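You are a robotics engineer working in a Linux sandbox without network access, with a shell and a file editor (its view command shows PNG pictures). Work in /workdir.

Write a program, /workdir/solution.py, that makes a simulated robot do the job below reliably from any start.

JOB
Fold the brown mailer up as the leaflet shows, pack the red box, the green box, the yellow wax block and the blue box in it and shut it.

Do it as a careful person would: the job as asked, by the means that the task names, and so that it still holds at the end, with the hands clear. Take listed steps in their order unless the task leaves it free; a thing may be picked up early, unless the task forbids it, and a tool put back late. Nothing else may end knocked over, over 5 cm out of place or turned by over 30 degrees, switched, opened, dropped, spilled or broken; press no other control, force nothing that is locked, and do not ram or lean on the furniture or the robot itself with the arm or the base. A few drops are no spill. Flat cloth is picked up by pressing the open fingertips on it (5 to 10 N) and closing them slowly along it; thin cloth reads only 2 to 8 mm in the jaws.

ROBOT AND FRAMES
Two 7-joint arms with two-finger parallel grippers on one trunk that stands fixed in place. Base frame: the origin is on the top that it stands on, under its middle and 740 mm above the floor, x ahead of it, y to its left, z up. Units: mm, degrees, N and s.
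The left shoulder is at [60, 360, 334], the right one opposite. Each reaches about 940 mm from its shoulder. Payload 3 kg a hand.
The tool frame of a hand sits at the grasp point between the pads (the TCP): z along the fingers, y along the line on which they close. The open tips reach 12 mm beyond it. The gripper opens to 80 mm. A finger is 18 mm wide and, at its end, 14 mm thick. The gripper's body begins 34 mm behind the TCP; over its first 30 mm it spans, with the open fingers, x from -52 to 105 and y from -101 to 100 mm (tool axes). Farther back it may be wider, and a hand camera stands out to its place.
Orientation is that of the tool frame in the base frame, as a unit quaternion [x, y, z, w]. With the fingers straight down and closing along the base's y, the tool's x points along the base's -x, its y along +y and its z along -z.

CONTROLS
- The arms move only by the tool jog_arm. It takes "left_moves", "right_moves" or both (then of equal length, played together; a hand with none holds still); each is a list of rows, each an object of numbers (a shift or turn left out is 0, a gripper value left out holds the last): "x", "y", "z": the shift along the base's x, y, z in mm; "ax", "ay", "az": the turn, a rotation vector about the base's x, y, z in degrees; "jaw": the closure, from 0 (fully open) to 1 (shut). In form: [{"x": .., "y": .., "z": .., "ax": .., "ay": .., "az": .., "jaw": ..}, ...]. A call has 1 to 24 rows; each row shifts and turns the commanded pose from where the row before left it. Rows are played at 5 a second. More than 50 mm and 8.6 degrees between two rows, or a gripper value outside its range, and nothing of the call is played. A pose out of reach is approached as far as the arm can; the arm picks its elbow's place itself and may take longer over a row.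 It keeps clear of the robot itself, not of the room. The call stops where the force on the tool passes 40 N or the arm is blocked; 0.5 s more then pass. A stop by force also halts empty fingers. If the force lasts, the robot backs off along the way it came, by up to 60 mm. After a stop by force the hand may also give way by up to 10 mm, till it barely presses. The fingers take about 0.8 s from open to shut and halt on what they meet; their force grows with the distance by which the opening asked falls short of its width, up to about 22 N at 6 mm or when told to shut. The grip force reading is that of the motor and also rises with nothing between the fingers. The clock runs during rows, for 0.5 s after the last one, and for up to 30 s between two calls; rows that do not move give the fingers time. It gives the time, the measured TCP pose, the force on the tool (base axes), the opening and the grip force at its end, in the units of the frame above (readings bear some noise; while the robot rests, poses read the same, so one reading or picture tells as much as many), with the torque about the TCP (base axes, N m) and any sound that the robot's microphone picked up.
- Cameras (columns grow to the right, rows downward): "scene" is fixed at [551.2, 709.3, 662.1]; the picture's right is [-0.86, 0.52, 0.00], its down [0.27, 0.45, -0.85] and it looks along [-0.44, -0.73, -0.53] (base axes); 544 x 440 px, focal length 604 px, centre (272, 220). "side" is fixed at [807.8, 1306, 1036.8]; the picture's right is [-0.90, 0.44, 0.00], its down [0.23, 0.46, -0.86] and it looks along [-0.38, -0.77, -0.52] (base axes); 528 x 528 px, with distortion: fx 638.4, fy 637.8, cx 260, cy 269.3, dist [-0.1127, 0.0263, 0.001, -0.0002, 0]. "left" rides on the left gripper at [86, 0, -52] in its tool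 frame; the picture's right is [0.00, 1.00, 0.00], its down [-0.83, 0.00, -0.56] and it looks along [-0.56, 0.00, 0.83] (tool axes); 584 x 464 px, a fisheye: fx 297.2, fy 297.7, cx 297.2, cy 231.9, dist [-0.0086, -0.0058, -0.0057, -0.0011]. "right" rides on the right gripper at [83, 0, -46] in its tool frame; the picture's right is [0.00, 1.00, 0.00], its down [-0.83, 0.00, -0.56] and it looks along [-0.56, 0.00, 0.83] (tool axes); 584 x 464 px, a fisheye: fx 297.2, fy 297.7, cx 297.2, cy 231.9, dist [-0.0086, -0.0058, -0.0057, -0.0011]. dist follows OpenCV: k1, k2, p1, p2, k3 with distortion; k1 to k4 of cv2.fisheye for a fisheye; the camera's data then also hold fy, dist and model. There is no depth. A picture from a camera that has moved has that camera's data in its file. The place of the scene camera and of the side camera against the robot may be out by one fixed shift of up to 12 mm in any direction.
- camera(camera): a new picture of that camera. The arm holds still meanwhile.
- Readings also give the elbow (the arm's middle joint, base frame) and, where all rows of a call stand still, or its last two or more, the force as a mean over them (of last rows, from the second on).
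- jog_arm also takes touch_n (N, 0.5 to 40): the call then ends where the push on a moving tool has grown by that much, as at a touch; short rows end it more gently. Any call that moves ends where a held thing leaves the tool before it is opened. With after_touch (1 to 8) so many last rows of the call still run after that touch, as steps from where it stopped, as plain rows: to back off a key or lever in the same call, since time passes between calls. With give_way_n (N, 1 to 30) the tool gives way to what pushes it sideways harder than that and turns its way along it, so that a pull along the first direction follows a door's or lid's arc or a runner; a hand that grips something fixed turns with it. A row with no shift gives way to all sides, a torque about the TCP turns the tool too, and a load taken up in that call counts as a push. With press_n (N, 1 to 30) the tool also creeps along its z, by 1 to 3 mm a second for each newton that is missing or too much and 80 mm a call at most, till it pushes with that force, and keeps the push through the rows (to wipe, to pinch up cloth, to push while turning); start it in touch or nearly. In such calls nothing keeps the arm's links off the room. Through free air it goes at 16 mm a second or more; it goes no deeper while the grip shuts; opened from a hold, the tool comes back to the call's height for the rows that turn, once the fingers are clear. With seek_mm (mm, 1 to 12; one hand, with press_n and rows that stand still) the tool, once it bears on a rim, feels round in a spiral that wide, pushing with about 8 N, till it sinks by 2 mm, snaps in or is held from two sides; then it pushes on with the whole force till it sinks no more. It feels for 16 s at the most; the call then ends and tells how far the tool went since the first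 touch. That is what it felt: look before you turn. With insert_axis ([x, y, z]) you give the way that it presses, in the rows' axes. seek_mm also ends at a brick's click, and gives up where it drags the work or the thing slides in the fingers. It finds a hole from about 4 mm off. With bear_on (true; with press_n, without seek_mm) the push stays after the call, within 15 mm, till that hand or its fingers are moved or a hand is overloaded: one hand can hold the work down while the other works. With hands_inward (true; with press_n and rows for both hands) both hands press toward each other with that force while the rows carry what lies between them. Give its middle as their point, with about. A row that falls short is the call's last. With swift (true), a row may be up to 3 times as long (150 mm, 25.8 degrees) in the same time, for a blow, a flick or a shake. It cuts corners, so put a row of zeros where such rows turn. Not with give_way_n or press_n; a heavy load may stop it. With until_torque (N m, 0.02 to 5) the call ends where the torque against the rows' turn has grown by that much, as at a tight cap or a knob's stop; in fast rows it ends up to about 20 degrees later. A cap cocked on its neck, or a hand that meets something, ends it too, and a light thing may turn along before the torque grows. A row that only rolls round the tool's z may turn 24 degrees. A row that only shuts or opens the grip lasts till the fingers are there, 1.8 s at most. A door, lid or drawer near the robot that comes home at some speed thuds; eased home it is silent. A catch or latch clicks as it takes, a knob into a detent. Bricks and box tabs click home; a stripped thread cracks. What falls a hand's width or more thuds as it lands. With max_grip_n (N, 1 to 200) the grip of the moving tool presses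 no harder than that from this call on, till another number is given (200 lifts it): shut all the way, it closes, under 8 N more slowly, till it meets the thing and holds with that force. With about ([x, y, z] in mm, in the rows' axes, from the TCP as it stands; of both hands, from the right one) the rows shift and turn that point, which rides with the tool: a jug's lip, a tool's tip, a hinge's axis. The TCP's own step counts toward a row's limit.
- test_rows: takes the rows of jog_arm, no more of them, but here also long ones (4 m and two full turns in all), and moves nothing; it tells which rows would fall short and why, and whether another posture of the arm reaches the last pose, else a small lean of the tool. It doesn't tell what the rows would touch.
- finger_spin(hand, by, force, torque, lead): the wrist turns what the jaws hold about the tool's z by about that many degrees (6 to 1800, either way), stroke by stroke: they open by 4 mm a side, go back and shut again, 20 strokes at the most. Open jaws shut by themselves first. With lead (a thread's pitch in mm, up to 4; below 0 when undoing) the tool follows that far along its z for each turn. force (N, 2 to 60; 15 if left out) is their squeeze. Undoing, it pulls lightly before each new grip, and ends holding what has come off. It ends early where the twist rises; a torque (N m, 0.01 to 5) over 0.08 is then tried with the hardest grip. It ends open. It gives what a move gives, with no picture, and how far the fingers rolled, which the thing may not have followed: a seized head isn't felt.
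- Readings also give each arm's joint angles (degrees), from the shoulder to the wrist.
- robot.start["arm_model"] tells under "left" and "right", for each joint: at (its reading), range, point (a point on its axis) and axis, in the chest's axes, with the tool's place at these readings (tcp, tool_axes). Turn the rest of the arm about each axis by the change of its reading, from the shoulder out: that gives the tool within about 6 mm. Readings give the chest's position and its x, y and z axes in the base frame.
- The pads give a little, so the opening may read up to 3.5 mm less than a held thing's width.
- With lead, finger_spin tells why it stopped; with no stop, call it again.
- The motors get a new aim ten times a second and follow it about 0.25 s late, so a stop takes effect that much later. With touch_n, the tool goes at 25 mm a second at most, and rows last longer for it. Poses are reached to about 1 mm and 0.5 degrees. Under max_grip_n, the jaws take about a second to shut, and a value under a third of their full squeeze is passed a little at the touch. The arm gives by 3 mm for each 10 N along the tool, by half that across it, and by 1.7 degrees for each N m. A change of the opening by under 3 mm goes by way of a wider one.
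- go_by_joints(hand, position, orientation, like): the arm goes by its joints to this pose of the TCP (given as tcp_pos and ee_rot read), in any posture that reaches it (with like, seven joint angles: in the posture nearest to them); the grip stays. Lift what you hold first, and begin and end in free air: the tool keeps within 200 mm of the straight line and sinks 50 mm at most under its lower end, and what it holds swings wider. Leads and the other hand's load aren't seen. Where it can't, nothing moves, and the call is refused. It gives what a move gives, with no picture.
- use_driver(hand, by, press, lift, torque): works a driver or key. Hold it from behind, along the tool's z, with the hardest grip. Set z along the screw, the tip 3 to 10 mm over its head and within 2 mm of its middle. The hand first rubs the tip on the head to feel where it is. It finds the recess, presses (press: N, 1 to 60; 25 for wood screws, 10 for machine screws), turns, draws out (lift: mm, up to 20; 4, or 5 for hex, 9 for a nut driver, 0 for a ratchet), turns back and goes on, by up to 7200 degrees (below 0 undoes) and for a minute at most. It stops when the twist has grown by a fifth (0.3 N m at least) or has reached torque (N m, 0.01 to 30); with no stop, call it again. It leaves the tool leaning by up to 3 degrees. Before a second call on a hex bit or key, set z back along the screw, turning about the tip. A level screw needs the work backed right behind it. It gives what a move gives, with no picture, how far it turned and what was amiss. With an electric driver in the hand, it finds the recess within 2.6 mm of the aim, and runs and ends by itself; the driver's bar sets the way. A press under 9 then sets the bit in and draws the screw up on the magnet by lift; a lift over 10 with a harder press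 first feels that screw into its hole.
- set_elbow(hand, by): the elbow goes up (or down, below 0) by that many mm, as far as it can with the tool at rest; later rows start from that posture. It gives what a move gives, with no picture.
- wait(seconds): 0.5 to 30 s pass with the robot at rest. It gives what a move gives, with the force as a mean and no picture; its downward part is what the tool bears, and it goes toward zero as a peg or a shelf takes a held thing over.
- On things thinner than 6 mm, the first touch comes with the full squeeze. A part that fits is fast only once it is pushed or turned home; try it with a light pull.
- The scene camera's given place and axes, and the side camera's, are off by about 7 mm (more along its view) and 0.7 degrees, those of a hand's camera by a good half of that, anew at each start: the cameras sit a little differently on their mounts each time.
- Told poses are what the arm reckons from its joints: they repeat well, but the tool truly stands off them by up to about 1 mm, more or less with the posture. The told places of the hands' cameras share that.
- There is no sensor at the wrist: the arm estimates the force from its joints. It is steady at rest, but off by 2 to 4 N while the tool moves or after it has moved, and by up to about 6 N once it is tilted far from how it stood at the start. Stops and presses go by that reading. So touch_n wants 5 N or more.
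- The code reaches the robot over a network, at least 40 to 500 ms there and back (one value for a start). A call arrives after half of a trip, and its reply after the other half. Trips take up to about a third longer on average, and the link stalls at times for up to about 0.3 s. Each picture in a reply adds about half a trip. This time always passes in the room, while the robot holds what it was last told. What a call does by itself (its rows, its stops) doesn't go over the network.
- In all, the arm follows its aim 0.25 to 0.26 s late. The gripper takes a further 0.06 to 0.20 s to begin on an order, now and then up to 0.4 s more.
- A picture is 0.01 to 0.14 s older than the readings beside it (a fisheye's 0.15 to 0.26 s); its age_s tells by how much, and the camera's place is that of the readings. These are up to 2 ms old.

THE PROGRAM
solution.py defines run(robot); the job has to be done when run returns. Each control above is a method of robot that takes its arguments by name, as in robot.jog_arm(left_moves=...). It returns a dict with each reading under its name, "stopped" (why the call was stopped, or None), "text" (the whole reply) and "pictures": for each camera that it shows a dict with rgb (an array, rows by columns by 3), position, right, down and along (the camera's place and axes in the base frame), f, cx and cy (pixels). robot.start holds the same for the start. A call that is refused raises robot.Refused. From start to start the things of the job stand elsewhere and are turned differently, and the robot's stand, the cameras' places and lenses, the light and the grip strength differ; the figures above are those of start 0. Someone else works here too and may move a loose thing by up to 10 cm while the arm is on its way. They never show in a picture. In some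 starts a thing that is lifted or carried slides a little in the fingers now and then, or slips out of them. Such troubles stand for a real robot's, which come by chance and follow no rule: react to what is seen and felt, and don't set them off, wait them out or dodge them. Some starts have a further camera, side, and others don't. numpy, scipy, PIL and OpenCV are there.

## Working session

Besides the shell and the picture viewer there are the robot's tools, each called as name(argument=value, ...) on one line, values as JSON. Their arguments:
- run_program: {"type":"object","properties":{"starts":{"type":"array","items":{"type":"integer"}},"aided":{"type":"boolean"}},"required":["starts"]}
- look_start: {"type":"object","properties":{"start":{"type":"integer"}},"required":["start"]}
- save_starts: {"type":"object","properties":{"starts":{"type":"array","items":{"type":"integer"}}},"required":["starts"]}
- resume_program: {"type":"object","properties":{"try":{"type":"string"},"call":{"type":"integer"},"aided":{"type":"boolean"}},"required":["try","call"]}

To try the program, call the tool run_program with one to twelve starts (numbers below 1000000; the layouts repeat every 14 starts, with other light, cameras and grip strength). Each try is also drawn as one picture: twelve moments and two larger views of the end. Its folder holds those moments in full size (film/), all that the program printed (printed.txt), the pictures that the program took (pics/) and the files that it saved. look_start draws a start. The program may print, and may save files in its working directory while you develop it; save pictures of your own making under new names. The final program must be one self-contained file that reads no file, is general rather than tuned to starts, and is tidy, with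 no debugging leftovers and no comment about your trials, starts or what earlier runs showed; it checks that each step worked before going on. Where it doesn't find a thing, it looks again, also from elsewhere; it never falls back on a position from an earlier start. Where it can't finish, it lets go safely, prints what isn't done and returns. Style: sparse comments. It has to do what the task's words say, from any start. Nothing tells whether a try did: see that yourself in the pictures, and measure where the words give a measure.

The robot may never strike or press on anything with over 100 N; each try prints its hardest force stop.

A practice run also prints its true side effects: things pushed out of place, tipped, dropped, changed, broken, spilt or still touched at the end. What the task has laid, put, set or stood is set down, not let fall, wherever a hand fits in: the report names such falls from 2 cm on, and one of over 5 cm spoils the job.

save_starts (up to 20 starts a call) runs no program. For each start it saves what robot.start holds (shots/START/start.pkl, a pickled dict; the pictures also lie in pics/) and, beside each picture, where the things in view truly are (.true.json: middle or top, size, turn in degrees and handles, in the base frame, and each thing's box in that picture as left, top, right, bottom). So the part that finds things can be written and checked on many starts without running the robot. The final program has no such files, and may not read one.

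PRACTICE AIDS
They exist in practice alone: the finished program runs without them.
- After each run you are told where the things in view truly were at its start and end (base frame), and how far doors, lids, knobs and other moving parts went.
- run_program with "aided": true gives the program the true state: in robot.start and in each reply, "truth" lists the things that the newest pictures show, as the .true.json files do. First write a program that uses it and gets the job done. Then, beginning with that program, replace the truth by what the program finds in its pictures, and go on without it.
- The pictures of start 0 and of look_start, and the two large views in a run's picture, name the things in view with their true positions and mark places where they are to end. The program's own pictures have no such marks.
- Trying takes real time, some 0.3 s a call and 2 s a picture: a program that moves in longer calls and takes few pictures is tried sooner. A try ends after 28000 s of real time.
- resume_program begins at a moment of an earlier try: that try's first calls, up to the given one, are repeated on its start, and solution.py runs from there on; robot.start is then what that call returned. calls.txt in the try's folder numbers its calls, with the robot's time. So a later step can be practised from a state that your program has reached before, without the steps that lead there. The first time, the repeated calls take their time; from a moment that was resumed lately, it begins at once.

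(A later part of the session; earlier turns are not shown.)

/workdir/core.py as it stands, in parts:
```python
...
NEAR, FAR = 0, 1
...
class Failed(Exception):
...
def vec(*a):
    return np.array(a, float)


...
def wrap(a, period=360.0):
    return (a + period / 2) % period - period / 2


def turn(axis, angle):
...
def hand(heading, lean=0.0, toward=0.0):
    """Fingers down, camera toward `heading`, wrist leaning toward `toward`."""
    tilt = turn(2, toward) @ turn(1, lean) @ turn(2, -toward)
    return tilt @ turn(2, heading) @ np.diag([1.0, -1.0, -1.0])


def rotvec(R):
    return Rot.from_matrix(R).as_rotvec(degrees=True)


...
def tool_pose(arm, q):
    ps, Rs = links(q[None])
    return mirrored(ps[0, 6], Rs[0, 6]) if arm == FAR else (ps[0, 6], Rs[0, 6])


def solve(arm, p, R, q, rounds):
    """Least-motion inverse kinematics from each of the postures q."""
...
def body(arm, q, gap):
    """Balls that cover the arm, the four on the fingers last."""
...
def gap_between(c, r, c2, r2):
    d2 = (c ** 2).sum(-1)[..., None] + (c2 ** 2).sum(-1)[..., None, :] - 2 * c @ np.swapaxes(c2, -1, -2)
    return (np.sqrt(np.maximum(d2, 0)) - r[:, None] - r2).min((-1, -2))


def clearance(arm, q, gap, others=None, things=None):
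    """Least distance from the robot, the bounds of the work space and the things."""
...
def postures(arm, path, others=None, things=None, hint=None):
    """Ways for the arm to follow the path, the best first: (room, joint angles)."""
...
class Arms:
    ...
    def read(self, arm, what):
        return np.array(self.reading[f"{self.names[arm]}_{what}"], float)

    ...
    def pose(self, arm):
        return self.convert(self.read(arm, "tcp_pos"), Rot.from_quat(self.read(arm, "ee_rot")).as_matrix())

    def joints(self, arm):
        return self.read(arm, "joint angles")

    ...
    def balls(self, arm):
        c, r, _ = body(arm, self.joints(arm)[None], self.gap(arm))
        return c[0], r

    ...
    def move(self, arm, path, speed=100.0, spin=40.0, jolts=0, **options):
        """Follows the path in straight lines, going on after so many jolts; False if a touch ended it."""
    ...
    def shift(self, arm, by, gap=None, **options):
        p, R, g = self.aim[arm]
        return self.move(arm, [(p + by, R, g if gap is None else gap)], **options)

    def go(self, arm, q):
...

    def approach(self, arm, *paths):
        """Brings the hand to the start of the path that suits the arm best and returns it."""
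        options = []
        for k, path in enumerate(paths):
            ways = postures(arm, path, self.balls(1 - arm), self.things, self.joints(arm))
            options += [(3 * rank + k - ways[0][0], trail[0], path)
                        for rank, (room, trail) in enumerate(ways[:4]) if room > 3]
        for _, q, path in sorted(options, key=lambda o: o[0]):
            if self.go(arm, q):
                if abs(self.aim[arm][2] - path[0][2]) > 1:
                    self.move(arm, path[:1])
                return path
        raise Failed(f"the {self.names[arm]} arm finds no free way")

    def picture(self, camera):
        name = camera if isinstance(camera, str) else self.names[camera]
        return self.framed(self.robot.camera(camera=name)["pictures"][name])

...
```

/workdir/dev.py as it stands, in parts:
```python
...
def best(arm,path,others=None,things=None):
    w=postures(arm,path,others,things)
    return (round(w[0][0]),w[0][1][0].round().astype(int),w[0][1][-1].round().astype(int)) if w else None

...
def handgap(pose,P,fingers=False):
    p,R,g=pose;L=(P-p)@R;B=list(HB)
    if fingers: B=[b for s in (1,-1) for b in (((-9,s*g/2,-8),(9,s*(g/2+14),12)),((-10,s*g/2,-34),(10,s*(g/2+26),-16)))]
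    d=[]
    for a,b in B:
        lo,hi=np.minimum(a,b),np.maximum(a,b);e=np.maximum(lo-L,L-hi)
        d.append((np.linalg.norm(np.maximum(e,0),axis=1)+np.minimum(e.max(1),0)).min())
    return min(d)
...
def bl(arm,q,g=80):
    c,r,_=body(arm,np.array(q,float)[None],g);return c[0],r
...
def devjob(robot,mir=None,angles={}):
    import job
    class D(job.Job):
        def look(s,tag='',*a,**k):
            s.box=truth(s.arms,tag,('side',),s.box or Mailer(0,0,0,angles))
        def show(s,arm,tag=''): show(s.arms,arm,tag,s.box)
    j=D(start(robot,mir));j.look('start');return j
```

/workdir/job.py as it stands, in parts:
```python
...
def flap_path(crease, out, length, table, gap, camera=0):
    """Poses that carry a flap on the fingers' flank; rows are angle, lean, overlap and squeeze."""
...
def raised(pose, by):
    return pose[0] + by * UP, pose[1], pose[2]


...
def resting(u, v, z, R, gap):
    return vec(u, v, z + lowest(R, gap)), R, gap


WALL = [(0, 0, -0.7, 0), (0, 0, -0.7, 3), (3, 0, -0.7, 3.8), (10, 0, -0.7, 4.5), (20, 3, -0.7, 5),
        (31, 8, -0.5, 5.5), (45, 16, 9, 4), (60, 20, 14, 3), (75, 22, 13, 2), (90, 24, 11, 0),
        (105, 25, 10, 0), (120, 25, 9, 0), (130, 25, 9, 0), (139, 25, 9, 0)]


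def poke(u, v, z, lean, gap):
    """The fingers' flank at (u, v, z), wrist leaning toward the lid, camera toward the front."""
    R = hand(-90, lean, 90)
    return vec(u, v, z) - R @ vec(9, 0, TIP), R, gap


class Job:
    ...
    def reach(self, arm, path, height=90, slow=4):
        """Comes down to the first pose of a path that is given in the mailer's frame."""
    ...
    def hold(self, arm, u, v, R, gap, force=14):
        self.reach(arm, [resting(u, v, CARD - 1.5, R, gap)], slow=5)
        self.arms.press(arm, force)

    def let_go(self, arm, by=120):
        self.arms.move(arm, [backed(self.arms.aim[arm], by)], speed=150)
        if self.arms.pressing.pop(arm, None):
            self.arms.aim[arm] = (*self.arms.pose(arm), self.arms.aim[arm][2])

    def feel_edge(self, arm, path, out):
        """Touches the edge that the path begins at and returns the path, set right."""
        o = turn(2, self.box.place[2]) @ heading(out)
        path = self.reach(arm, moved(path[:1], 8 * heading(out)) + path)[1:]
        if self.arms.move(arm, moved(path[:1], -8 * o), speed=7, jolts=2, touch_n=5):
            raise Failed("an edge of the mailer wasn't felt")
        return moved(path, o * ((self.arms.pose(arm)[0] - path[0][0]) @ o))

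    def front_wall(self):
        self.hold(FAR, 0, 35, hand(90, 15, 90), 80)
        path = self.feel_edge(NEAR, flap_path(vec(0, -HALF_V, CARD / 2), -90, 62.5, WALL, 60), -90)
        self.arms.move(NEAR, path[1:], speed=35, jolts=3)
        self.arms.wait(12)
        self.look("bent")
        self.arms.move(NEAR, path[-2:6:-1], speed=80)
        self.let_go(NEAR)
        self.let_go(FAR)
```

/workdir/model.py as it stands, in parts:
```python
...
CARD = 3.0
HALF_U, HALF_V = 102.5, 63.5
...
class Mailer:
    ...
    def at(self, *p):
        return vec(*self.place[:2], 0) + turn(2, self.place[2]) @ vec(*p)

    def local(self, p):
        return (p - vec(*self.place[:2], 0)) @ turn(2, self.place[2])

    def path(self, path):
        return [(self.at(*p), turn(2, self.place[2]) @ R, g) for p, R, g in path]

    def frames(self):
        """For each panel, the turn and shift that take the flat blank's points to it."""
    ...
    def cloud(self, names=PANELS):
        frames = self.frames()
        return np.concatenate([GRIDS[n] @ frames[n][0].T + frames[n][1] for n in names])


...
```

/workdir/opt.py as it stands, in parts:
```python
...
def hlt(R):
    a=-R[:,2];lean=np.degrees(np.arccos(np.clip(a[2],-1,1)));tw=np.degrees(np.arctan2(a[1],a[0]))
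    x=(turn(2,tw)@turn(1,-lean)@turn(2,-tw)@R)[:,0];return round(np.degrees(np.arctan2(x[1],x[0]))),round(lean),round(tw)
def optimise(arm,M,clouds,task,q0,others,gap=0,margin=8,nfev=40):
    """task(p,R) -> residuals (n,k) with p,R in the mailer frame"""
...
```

```bash
cd /workdir && cat > mock.py <<'E'
"""kinematics-only stand-in for the robot (canonical frame)"""
from dev import *
class Mock:
    class Refused(Exception): pass
    def __init__(s,q=None):
        s.q=[np.array(a,float) for a in (q or ([9,13,4,110,-1,57,14],[5,3,1,122,0,55,6]))];s.g=[80,80];s.t=0;s.n=0;s.start=s.r();s.low=(99,0)
    def r(s,stop=None):
        d={'stopped':stop,'text':'','t':round(s.t,1)}
        for a,n in enumerate(('right','left')):
            p,R=tool_pose(a,s.q[a]);d.update({n+'_tcp_pos':p,n+'_ee_rot':Rot.from_matrix(R).as_quat(),n+'_joint angles':s.q[a],n+'_finger_gap':max(s.g[a],2.),n+'_ft_force':np.zeros(3)})
        return d
    def wait(s,seconds): s.t+=seconds;s.n+=1;return s.r()
    def go_by_joints(s,hand,position,orientation,like): s.q[hand=='left']=np.array(like);s.t+=3;s.n+=1;return s.r()
    def jog_arm(s,left_moves=None,right_moves=None,touch_n=None,**k):
        s.n+=1;s.t+=.8;a=int(left_moves is not None);rows=left_moves or right_moves;p,R=tool_pose(a,s.q[a]);low=99;sl=99
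        if touch_n: rows=rows[:len(rows)//2]
        for r in rows:
            p=p+vec(r['x'],r['y'],r['z']);R=Rot.from_rotvec([r['ax'],r['ay'],r['az']],degrees=True).as_matrix()@R
            q,ok=solve(a,p,R,s.q[a][None],20);s.q[a]=q[0];s.g[a]=80*(1-r['jaw']);s.t+=.2
            if not ok[0]: print('  MOCK unreachable',s.n,'NF'[a],p,q[0].round());break
            low=min(low,clearance(a,q,s.g[a],bl(1-a,s.q[1-a],s.g[1-a]))[0]);sl=min(sl,np.minimum(q-LOW,HIGH-q).min())
        if low<5 or sl<1.5: print('  MOCK tight',s.n,'NF'[a],round(low),round(sl),p,s.q[a].round())
        return s.r('as was asked' if touch_n else None)
def mockjob(place,angles={},q=None):
    import job
    class D(job.Job):
        def look(s,tag='',*a,**k): pass
        def show(s,arm,tag=''): show(s.arms,arm,tag,s.box)
    j=D(Arms(Mock(q),False));j.box=Mailer(*place,angles);return j
def why(arm,q,gap,others=None):
    c,r,link=body(arm,q[None],gap);x,y,z=c[0].T;inner=link<=1
    return dict(trunk=gap_between(c[:,link>=2],r[link>=2],TRUNK_BALLS[:,:3],TRUNK_BALLS[:,3])[0].round(),self=gap_between(c[:,link>=4],r[link>=4],c[:,inner],r[inner])[0].round(),
      other=others and gap_between(c,r,*others)[0].round(),leaf=((400+.72*z-x)*.81-r+10).min().round(),slack=np.minimum(q-LOW,HIGH-q).min().round())
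E
cat > t.py <<'E'
from mock import *
from job import *
M=Mailer(174,-145,95)
for hd,ln in ((90,15),(90,0),(90,25),(-90,25),(-90,40)):
    h=resting(0,35,1.5,hand(hd,ln,90),80)
    w=postures(FAR,M.path([raised(h,90),h]))
    print(hd,ln)
    for r,t in w[:3]: print('  ',round(r),t[0].round(),t[-1].round(),{k:float(v or 0) for k,v in why(FAR,t[0],80).items()})
E
python3 t.py
```

```text
90 15
   -3 [ 97.  18. -14. 134. -22.  30. 108.] [ 97.  32. -14. 131. -23.  20. 112.] {'trunk': 6.0, 'self': 174.0, 'other': 0.0, 'leaf': 267.0, 'slack': 11.0}
   -5 [ 98.  18. -15. 134. -21.  30. 108.] [ 98.  32. -15. 131. -22.  20. 111.] {'trunk': 5.0, 'self': 174.0, 'other': 0.0, 'leaf': 267.0, 'slack': 11.0}
   -13 [103.  19. -19. 134. -18.  29. 106.] [102.  32. -18. 131. -17.  19. 108.] {'trunk': 0.0, 'self': 175.0, 'other': 0.0, 'leaf': 267.0, 'slack': 13.0}
90 0
   30 [ 66.  18.  14. 134.  -9.  28.  93.] [ 70.  32.   9. 131. -16.  18.  98.] {'trunk': 41.0, 'self': 178.0, 'other': 0.0, 'leaf': 266.0, 'slack': 26.0}
   29 [ 69.  18.  11. 135.  -7.  28.  91.] [ 72.  31.   7. 132. -12.  18.  95.] {'trunk': 40.0, 'self': 179.0, 'other': 0.0, 'leaf': 266.0, 'slack': 28.0}
   28 [ 85.  17.  -3. 135.   2.  28.  85.] [ 84.  31.  -2. 132.   4.  17.  83.] {'trunk': 31.0, 'self': 182.0, 'other': 0.0, 'leaf': 266.0, 'slack': 34.0}
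90 25
   -26 [157.  49. -66. 132.  35.  35.  73.] [147.  56. -52. 128.  42.  27.  72.] {'trunk': -24.0, 'self': 197.0, 'other': 0.0, 'leaf': 267.0, 'slack': 7.0}
   -38 [118.  21. -32. 133. -27.  33. 116.] [115.  36. -28. 130. -24.  22. 118.] {'trunk': -20.0, 'self': 174.0, 'other': 0.0, 'leaf': 267.0, 'slack': 3.0}
   -48 [126.  23. -39. 133. -20.  31. 112.] [120.  37. -33. 130. -15.  21. 112.] {'trunk': -33.0, 'self': 175.0, 'other': 0.0, 'leaf': 267.0, 'slack': 7.0}
-90 25
   29 [ 29.  35.  59. 128. -70.  60. -39.] [ 37.  47.  49. 124. -82.  58. -31.] {'trunk': 29.0, 'self': 169.0, 'other': 0.0, 'leaf': 267.0, 'slack': 46.0}
   27 [ 32.  33.  56. 128. -68.  58. -40.] [ 40.  45.  46. 124. -80.  56. -31.] {'trunk': 27.0, 'self': 169.0, 'other': 0.0, 'leaf': 267.0, 'slack': 46.0}
   26 [ 34.  31.  54. 129. -66.  56. -40.] [ 42.  43.  44. 124. -78.  55. -32.] {'trunk': 26.0, 'self': 169.0, 'other': 0.0, 'leaf': 267.0, 'slack': 45.0}
-90 40
   -1 [ 40.  35.  54. 126. -76.  73. -31.] [ 47.  47.  46. 121. -85.  72. -24.] {'trunk': -1.0, 'self': 172.0, 'other': 0.0, 'leaf': 267.0, 'slack': 48.0}
   -1 [ 42.  34.  52. 126. -75.  71. -32.] [ 48.  46.  44. 121. -84.  71. -25.] {'trunk': -1.0, 'self': 172.0, 'other': 0.0, 'leaf': 267.0, 'slack': 48.0}
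   -2 [ 43.  33.  50. 126. -74.  70. -32.] [ 50.  45.  43. 121. -83.  70. -25.] {'trunk': -2.0, 'self': 172.0, 'other': 0.0, 'leaf': 267.0, 'slack': 48.0}
```

```bash
cd /workdir && sed -i 's/self.hold(FAR, 0, 35, hand(90, 15, 90), 80)/self.hold(FAR, 0, 45, hand(90, 5, 90), 80)/; s/(105, 25, 10, 0), (120, 25, 9, 0), (130, 25, 9, 0), (139, 25, 9, 0)/(105, 27, 10, 0), (120, 30, 9, 0), (130, 30, 9, 0), (139, 30, 9, 0)/' job.py && cat > solution.py <<'E'
import sys;sys.path.insert(0,'/workdir')
from dev import *
from job import *
def work(j):
    A=j.arms
    for a in (NEAR,FAR): A.shift(a,vec(0,0,120),speed=200)
    j.front_wall();j.look('rest')
    j.hold(FAR,208,0,hand(0),80);j.show(FAR)
    tab=[(307,.7,0),(303.5,.7,0),(302,5,0),(298,20,5),(290,45,12),(268,95,28),(225,150,45),(170,192,58),(112,208,66),(88,165,64),(76,110,62),(62,58,60),(42,52,60),(24,38,60)]
    path=j.feel_edge(NEAR,[poke(30,*r,40) for r in tab],90);j.show(NEAR)
    for a,b in ((1,4),(4,6),(6,8),(8,9),(9,11),(11,12),(12,14)):
        A.move(NEAR,path[a:b],speed=50,jolts=2);j.show(NEAR);j.look()
    A.wait(12)
    A.move(NEAR,[path[12],path[11],j.box.path([poke(30,100,75,60,40)])[0]]);j.look('rest')
def run(robot): work(devjob(robot))
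if __name__=='__main__':
    from mock import *
    work(mockjob(eval(sys.argv[1])))
E
for p in 155,-145,81 142,-195,87 127,-164,81 128,-183,80; do python3 solution.py $p 2>&1 | grep -v '^  File\|^    ' | cut -c1-120 | grep 'MOCK\|Failed\|^#3'; echo; done
```

```text
  MOCK tight 1 N -24 67 [ 651.5 -225.9  396.7] [ 9.  8.  4. 98. -1. 73. 14.]
core.Failed: the right arm finds no free way

  MOCK tight 1 N -24 67 [ 651.5 -225.9  396.7] [ 9.  8.  4. 98. -1. 73. 14.]
core.Failed: the left arm finds no free way

  MOCK tight 1 N -24 67 [ 651.5 -225.9  396.7] [ 9.  8.  4. 98. -1. 73. 14.]
core.Failed: the right arm finds no free way

  MOCK tight 1 N -24 67 [ 651.5 -225.9  396.7] [ 9.  8.  4. 98. -1. 73. 14.]
core.Failed: the right arm finds no free way
```

```bash
cd /workdir && cat >> mock.py <<'E'
import core
_p=core.postures
def _lp(arm,path,others=None,things=None,hint=None):
    w=_p(arm,path,others,things,hint)
    if not w: print('  MOCK plan','NF'[arm],path[1][0],'none');return w
    r,t=w[0];ws=[why(arm,q,path[-1][2],others) for q in t];m={k:(int(min(x[k] for x in ws)),int(np.argmin([x[k] for x in ws]))) for k in ws[0]}
    print('  MOCK plan','NF'[arm],path[-1][0].round(),'room',round(r),t[0].round().astype(int),t[-1].round().astype(int),len(t),{k:v for k,v in m.items() if v[0]<(6 if k=='slack' else 20)})
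    return w
core.postures=_lp
_r=core.route
def _lr(*a):
    t=time.time();w=_r(*a)
    if w is None or len(w)>1: print('  MOCK route',w and len(w),round(time.time()-t,1),clearance(a[0],np.array([a[1],a[2]]),*a[3:]))
    return w
core.route=_lr
E
for p in 155,-145,81 150,-160,90 127,-164,81; do python3 solution.py $p 2>&1 | grep -v '^  File\|^    ' | grep 'MOCK [pr]\|Failed'; echo; done
```

```text
  MOCK plan F [ 111. -138.   14.] room 13 [ 51  19  32 137 -31  29  99] [ 59  32  20 132 -46  22 111] 5 {'trunk': (13, 0)}
  MOCK plan N [ 192. -151.   44.] room -2 [  24   -9   18  173   10   15 -138] [ -33   23   66  170    0   23 -135] 19 {'other': (-2, 2), 'slack': (1, 0)}
core.Failed: the right arm finds no free way

  MOCK plan F [ 105. -160.   14.] room 9 [ 68  19  17 133 -21  30 102] [ 73  32  10 129 -30  21 109] 5 {'trunk': (9, 4)}
  MOCK plan N [ 188. -160.   44.] room 7 [ -76   22  100  168  -55   26 -102] [ -40   29   66  169  -25   29 -125] 19 {'self': (7, 2), 'other': (16, 18), 'slack': (5, 18)}
  MOCK route 2 0.0 [-7.4 12.9]
  MOCK plan F [150.  48.  14.] room 10 [ 76  -6  -3 170  -1  16 -15] [ 74  18   1 165   4  -3 -19] 5 {'trunk': (10, 3), 'slack': (4, 0)}
  MOCK route 2 0.0 [10.1 26.7]
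  MOCK plan N [ 111. -130.   36.] room -8 [116  -5  22 169   7  16 -49] [113  20  -3 163 -71  58   3] 26 {'trunk': (-8, 24), 'slack': (5, 0)}
core.Failed: the right arm finds no free way

  MOCK plan F [  83. -157.   14.] room 5 [ 49  22  37 133 -35  33 105] [ 58  35  26 128 -49  26 116] 5 {'trunk': (5, 0), 'slack': (3, 4)}
  MOCK plan N [ 164. -170.   44.] room -30 [-84  32 102 173 -68  34 -88] [ -48   35   64  173  -43   26 -107] 19 {'self': (-30, 2), 'other': (16, 18), 'slack': (1, 0)}
core.Failed: the right arm finds no free way
```

```bash
cd /workdir
cat > t.py <<'E'
from opt import *
import sys
rng=np.random.default_rng(0)
KF=[((0,0,0),321),((6,4,3),318),((16,12,6),305),((28,22,8),295),((40,30,10),292),((50,37,12),290),((62,38,0),235),((75,27,0),170),((98,4,0),116),((118,4,0),116),((138,-10,0),116)]
def contact(M,v):
    n='tuck' if v>250 else 'lid' if v>126.5 else 'back';R,t=M.frames()[n];return M.local(R@vec(0,v,7 if v>315 else -13)+t)
for place in eval(sys.argv[1]):
    M0=Mailer(*place)
    h=resting(0,-54,1,hand(-90,12,-90),80);w=postures(NEAR,M0.path([raised(h,80),h]));hq=w[0][1][-1]
    print(place,round(w[0][0]),hq.round());oth=bl(NEAR,hq)
    Ms=[Mailer(*place,{'back':a,'lid':b,'tuck':c}) for (a,b,c),v in KF]
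    T=np.array([contact(M,k[1]) for M,k in zip(Ms,KF)]);names=['back','lid','tuck']+[(n,s) for n in('wing','back ear') for s in(1,-1)]
    clouds=[M.cloud(names)[::3] for M in Ms];first=np.r_[1,.3,np.zeros(len(KF)-2)]
    def task(p,R):
        e=p+4*R[:,:,2]-T
        return np.c_[e[:,1:],np.maximum(0,abs(e[:,0])-55),first[:,None]*150*np.c_[R[:,1,0]*R[:,1,1],R[:,1,2],.1*R[:,0,2]]]
    res=[]
    for k in range(16):
        i=5
        while True:
            R=turn(2,place[2])@hand(rng.uniform(-180,180),rng.uniform(25,65),rng.uniform(20,160));w=postures(FAR,[(M0.at(*T[i]),R,0)],oth)
            if w and w[0][0]>0 and handgap((M0.at(*T[7]),R,0),clouds[7])>-8: break
        q0=np.zeros((len(T),7));q0[i]=w[0][1][0]
        for j in list(range(i+1,len(T)))+list(range(i-1,-1,-1)):
            f=min(1,j/3);hd,ln,tw=hlt(R)
            q0[j]=solve(FAR,M0.at(*T[j]),hand(hd,ln*f,tw),q0[j-np.sign(j-i)][None],15)[0][0]
        res.append(optimise(FAR,M0,clouds,task,q0,oth,nfev=70))
    res.sort(key=lambda r:r[0]);c,v,q,p,R=res[0]
    print([round(r[0]) for r in res[:6]],round(v),best(FAR,M0.path([(a,b,0) for a,b in zip(p,R)]),oth))
    for j in (0,2,5,7,8,10): print('  ',p[j].round(),hlt(R[j]),q[j].round().astype(int))
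E
export OMP_NUM_THREADS=1; time (python3 t.py "[(290,-170,90),(260,-170,85)]" > a.txt &  python3 t.py "[(290,-175,80),(270,-200,75)]" > b.txt; wait); cat a.txt b.txt
```

```text
(290, -170, 90) -15 [  30.   18.    4.  156.   19.   16. -165.]
[167, 257, 478, 1494, 2315, 2707] 146 (20, array([  82,   40,    9,  116,  -98,    4, -176]), array([  76,   26,   -1,  133,  -94,   38, -167]))
   [-49. 320.  20.] (90, 25, -1) [  86   39    4  116  -97    2 -175]
   [-44. 286. 100.] (104, 27, 5) [  79   26    9  126  -83    4 -178]
   [-53. 119. 218.] (128, 41, 52) [  77   11    3  129  -74   28 -177]
   [ -1.  86. 111.] (120, 40, 66) [  79   20   -1  131  -85   31 -175]
   [40. 72. 58.] (119, 39, 74) [  79   25   -2  133  -89   33 -172]
   [56. 36. 49.] (121, 45, 78) [  80   27   -5  133  -94   37 -167]
(260, -170, 85) 10 [  33.   16.    5.  161.   30.   14. -167.]
[1388, 1924, 2152, 2158, 2557, 2659] 1289 (-24, array([ 68,  50,  37, 105, -33,  54,  28]), array([ 69,  39,  16, 111, -74,  55,  64]))
   [-55. 321.  13.] (0, 16, 180) [ 65  51  40 105 -37  56  29]
   [-58. 286.  98.] (33, 28, 135) [ 71  42  38 101 -41  75  66]
   [-20. 117. 218.] (21, 36, 96) [ 38  18  56 124 -58  65  54]
   [-27.  87. 111.] (19, 52, 98) [ 58  35  37 117 -79  77  68]
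   [-45.  76.  59.] (35, 46, 101) [ 60  42  32 111 -77  71  80]
   [-56.  42.  53.] (20, 42, 95) [ 57  42  30 111 -81  62  66]
(290, -175, 80) -13 [  34.   18.    0.  157.   31.   16. -167.]
[916, 1096, 1107, 1544, 1617, 1705] 882 (7, array([  89,   39,   -1,  120,  -95,   -6, -187]), array([  84,   26,  -14,  134, -123,   28, -154]))
   [-67. 316.  15.] (89, 22, -3) [  85   39    3  120  -95   -3 -188]
   [-57. 284. 100.] (126, 24, 6) [  77   24   10  133  -77    0 -172]
   [-51. 119. 217.] (112, 48, 55) [  81    8    0  133  -96   26 -181]
   [ -1.  86. 110.] (111, 47, 60) [  79   19   -3  134 -115   28 -163]
   [31. 72. 58.] (112, 45, 63) [  78   25   -3  134 -121   30 -156]
   [56. 36. 50.] (114, 46, 69) [  76   26   -5  134 -123   31 -156]
(270, -200, 75) 5 [  31.   16.    2.  162.   40.   13. -171.]
[947, 950, 1032, 1058, 1086, 1716] 674 None
   [-46. 318.  12.] (180, 19, -178) [  76   42   26  112  -24   52 -168]
   [-54. 285. 100.] (169, 27, -3) [  81   25    4  131  -85   -8 -125]
   [  8. 119. 217.] (145, 59, 44) [  84    1   -4  142 -140   26 -106]
   [  8.  86. 110.] (142, 61, 46) [  85   19   -5  138 -151   39  -96]
   [59. 74. 66.] (135, 50, 51) [  83   22   -8  137 -150   30 -106]
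   [57. 36. 50.] (-164, 48, 58) [  69   27    2  132 -143   30  -60]
real	0m22.328s
user	0m42.548s
sys	0m0.313s
```

```bash
cd /workdir
python3 - <<'E'
s=open('job.py').read()
s=s[:s.index('    def front_wall')]+'''    def drag(self, goal, near=8.0, square=2.0, pivot=0.0):
        """Slides the mailer over the bench under the fingertips, which slip as they go."""
        goal = Mailer(*goal)
        for _ in range(12):
            swing = wrap(goal.place[2] - self.box.place[2])
            shift = goal.at(0, pivot, 0) - self.box.at(0, pivot, 0)
            if abs(swing) < square and np.linalg.norm(shift) < near:
                return
            part = min(1, 65 / (abs(swing) + 1e-6), 65 / (np.linalg.norm(shift) + 1e-6))
            shift, swing = part * shift @ turn(2, self.box.place[2]), part * swing
            flat = self.box.angles["back"] < 20
            strokes = []
            for facing in (np.arange(-150, 181, 30) - self.box.place[2] if flat else (-90, -100, -80, -110, -70)):
                for v in (pivot, pivot - 40, pivot + 40) if flat else (0, -25, -50):
                    stroke = []
                    for f in np.linspace(0, 1, 5):
                        lever = vec(0, v - pivot, 0)
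                        way = f * shift + turn(2, f * swing) @ lever - lever
                        whole = shift + turn(2, swing) @ lever - lever
                        p = vec(0, v, 0) + way + SLIP * (f - 0.5) * whole
                        a = facing + f * swing + SLIP * (f - 0.5) * swing
                        stroke.append(resting(p[0], p[1], CARD - 2.5, hand(a, 10, a + 180), 80))
                    strokes.append(self.box.path([raised(stroke[0], 100)] + stroke + [raised(stroke[-1], 100)]))
            now = self.arms.pose(FAR)[1]
            strokes.sort(key=lambda path: round(np.linalg.norm(rotvec(path[0][1] @ now.T))) * flat)
            self.arms.things = cKDTree(self.box.cloud())
            path = self.arms.approach(FAR, *strokes)
            self.arms.move(FAR, [raised(path[1], 12), raised(path[1], 6)], speed=200)
            self.arms.move(FAR, path[1:2], speed=7, jolts=2)
            self.arms.move(FAR, path[2:-1], speed=40, spin=30, jolts=5)
            self.arms.move(FAR, path[-1:], speed=200)
            self.look()
        raise Failed("the mailer doesn't slide into place")

    def back_wall(self, first):
        if first:
            self.hold(FAR, 0, 35, hand(-90), 80)
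            path = self.feel_edge(NEAR, [poke(-25, *row, 40) for row in LID_LIFT], 90)
        else:
            self.hold(FAR, 0, -52, hand(-90, 5, -90), 80)
            path = self.reach(NEAR, [poke(-25, *row, 40) for row in LID_PUSH], height=50, slow=0)
        self.arms.move(NEAR, path[1:], speed=45, jolts=3)
        self.arms.wait(5 if first else 15)
        self.look("bent")
        self.arms.move(NEAR, self.box.path([poke(-25, *row, 40) for row in LID_LEAVE]))
        self.let_go(FAR)
        self.park(NEAR)

    def park(self, arm):
        self.arms.things = cKDTree(self.box.cloud())
        self.arms.approach(arm, [(vec(430, 380 if arm == FAR else -380, 300), hand(0), 80)])

    def front_wall(self):
        self.hold(FAR, 75, 10, hand(-90, 12, 90), 80, 16)
        path = self.feel_edge(NEAR, flap_path(vec(-52, -HALF_V, CARD / 2), -90, 62.5, WALL, 70), -90)
        self.arms.move(NEAR, path[1:], speed=35, jolts=3)
        self.arms.wait(15)
        self.look("bent")
        self.arms.move(NEAR, path[-2:6:-1], speed=80)
        self.let_go(NEAR)
        self.let_go(FAR)
'''
s=s.replace('''def poke(''','''LID_LIFT = [(307, 0.7, 0), (303.5, 0.7, 0), (302, 5, 0), (298, 20, 3), (290, 45, 10), (268, 95, 25),
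            (225, 150, 42), (170, 192, 58), (112, 208, 68), (88, 165, 66), (76, 110, 62), (62, 58, 60)]
LID_PUSH = [(185, 200, 45), (150, 205, 56)] + LID_LIFT[-4:] + [(42, 52, 60), (24, 38, 60)]
LID_LEAVE = [(62, 62, 60), (85, 120, 64), (120, 210, 64), (170, 260, 50)]
SLIP = 0.6


def poke(''')
open('job.py','w').write(s)
s=open('core.py').read()
a=s.index('    def approach');b=s.index('    def picture')
s=s[:a]+'''    def approach(self, arm, *paths):
        """Brings the hand to the start of the first path that leaves the arm room, and returns it."""
        options = []
        for path in paths:
            ways = postures(arm, path, self.balls(1 - arm), self.things, self.joints(arm))
            options += [(room - 3 * rank, trail[0], path) for rank, (room, trail) in enumerate(ways[:3]) if room > 0]
            if ways and ways[0][0] > 22:
                break
        for _, q, path in sorted(options, key=lambda option: -option[0])[:4]:
            if self.go(arm, q):
                if abs(self.aim[arm][2] - path[0][2]) > 1:
                    self.move(arm, path[:1])
                return path
        raise Failed(f"the {self.names[arm]} arm finds no free way")

'''+s[b:]
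open('core.py','w').write(s)
E
cat > solution.py <<'E'
import sys;sys.path.insert(0,'/workdir')
from dev import *
from job import *
def work(j,put=lambda *a,**k:0):
    A=j.arms
    for a in (NEAR,FAR): A.shift(a,vec(0,0,120),speed=200)
    j.park(NEAR)
    put(80,-175,-90);j.drag((80,-175,-90),pivot=65)
    j.back_wall(True);j.look('rest')
    put(195,-175,-90,back=50);j.drag((195,-175,-90))
    j.back_wall(False);j.look('rest')
    put(220,-175,90,back=78);j.front_wall()
def run(robot): work(devjob(robot))
if __name__=='__main__':
    from mock import *
    j=mockjob((0,0,0))
    def put(*a,**k): j.box=Mailer(*a,k);print('PUT',a)
    work(j,put)
E
python3 solution.py 2>&1 | grep -v '^  File\|^    '
```

```text
  MOCK tight 1 N -24 67 [ 651.5 -225.9  396.7] [ 9.  8.  4. 98. -1. 73. 14.]
  MOCK plan N [ 430. -380.  300.] room 30 [  -5  -29    2  153    1   57 -184] [  -5  -29    2  153    1   57 -184] 2 {}
  MOCK route 2 0.1 [ -7.4 101.6]
PUT (80, -175, -90)
  MOCK plan F [ 115. -175.   14.] room 18 [ 87  20  -3 130   2  30  83] [ 87  33  -2 127   3  20  82] 5 {'other': (18, 2)}
  MOCK plan N [ 157. -150.   56.] room -18 [ 45   5 -13 156   3  20  29] [ 39  19   2 154  38  65   5] 24 {'other': (-18, 22), 'leaf': (0, 4)}
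Traceback (most recent call last):
core.Failed: the right arm finds no free way
```

```bash
cd /workdir && ls && wc -l *.py
```

```text
__pycache__
a.txt
b.txt
cam.py
col.py
core.py
dev.py
job.py
kin.py
lib.py
mock.py
model.py
opt.py
pics
runs
shots
solution.py
start0
t.py
v
   22 cam.py
   34 col.py
  372 core.py
   91 dev.py
  151 job.py
   43 kin.py
   47 lib.py
   48 mock.py
   70 model.py
   33 opt.py
   18 solution.py
   30 t.py
  959 total
```

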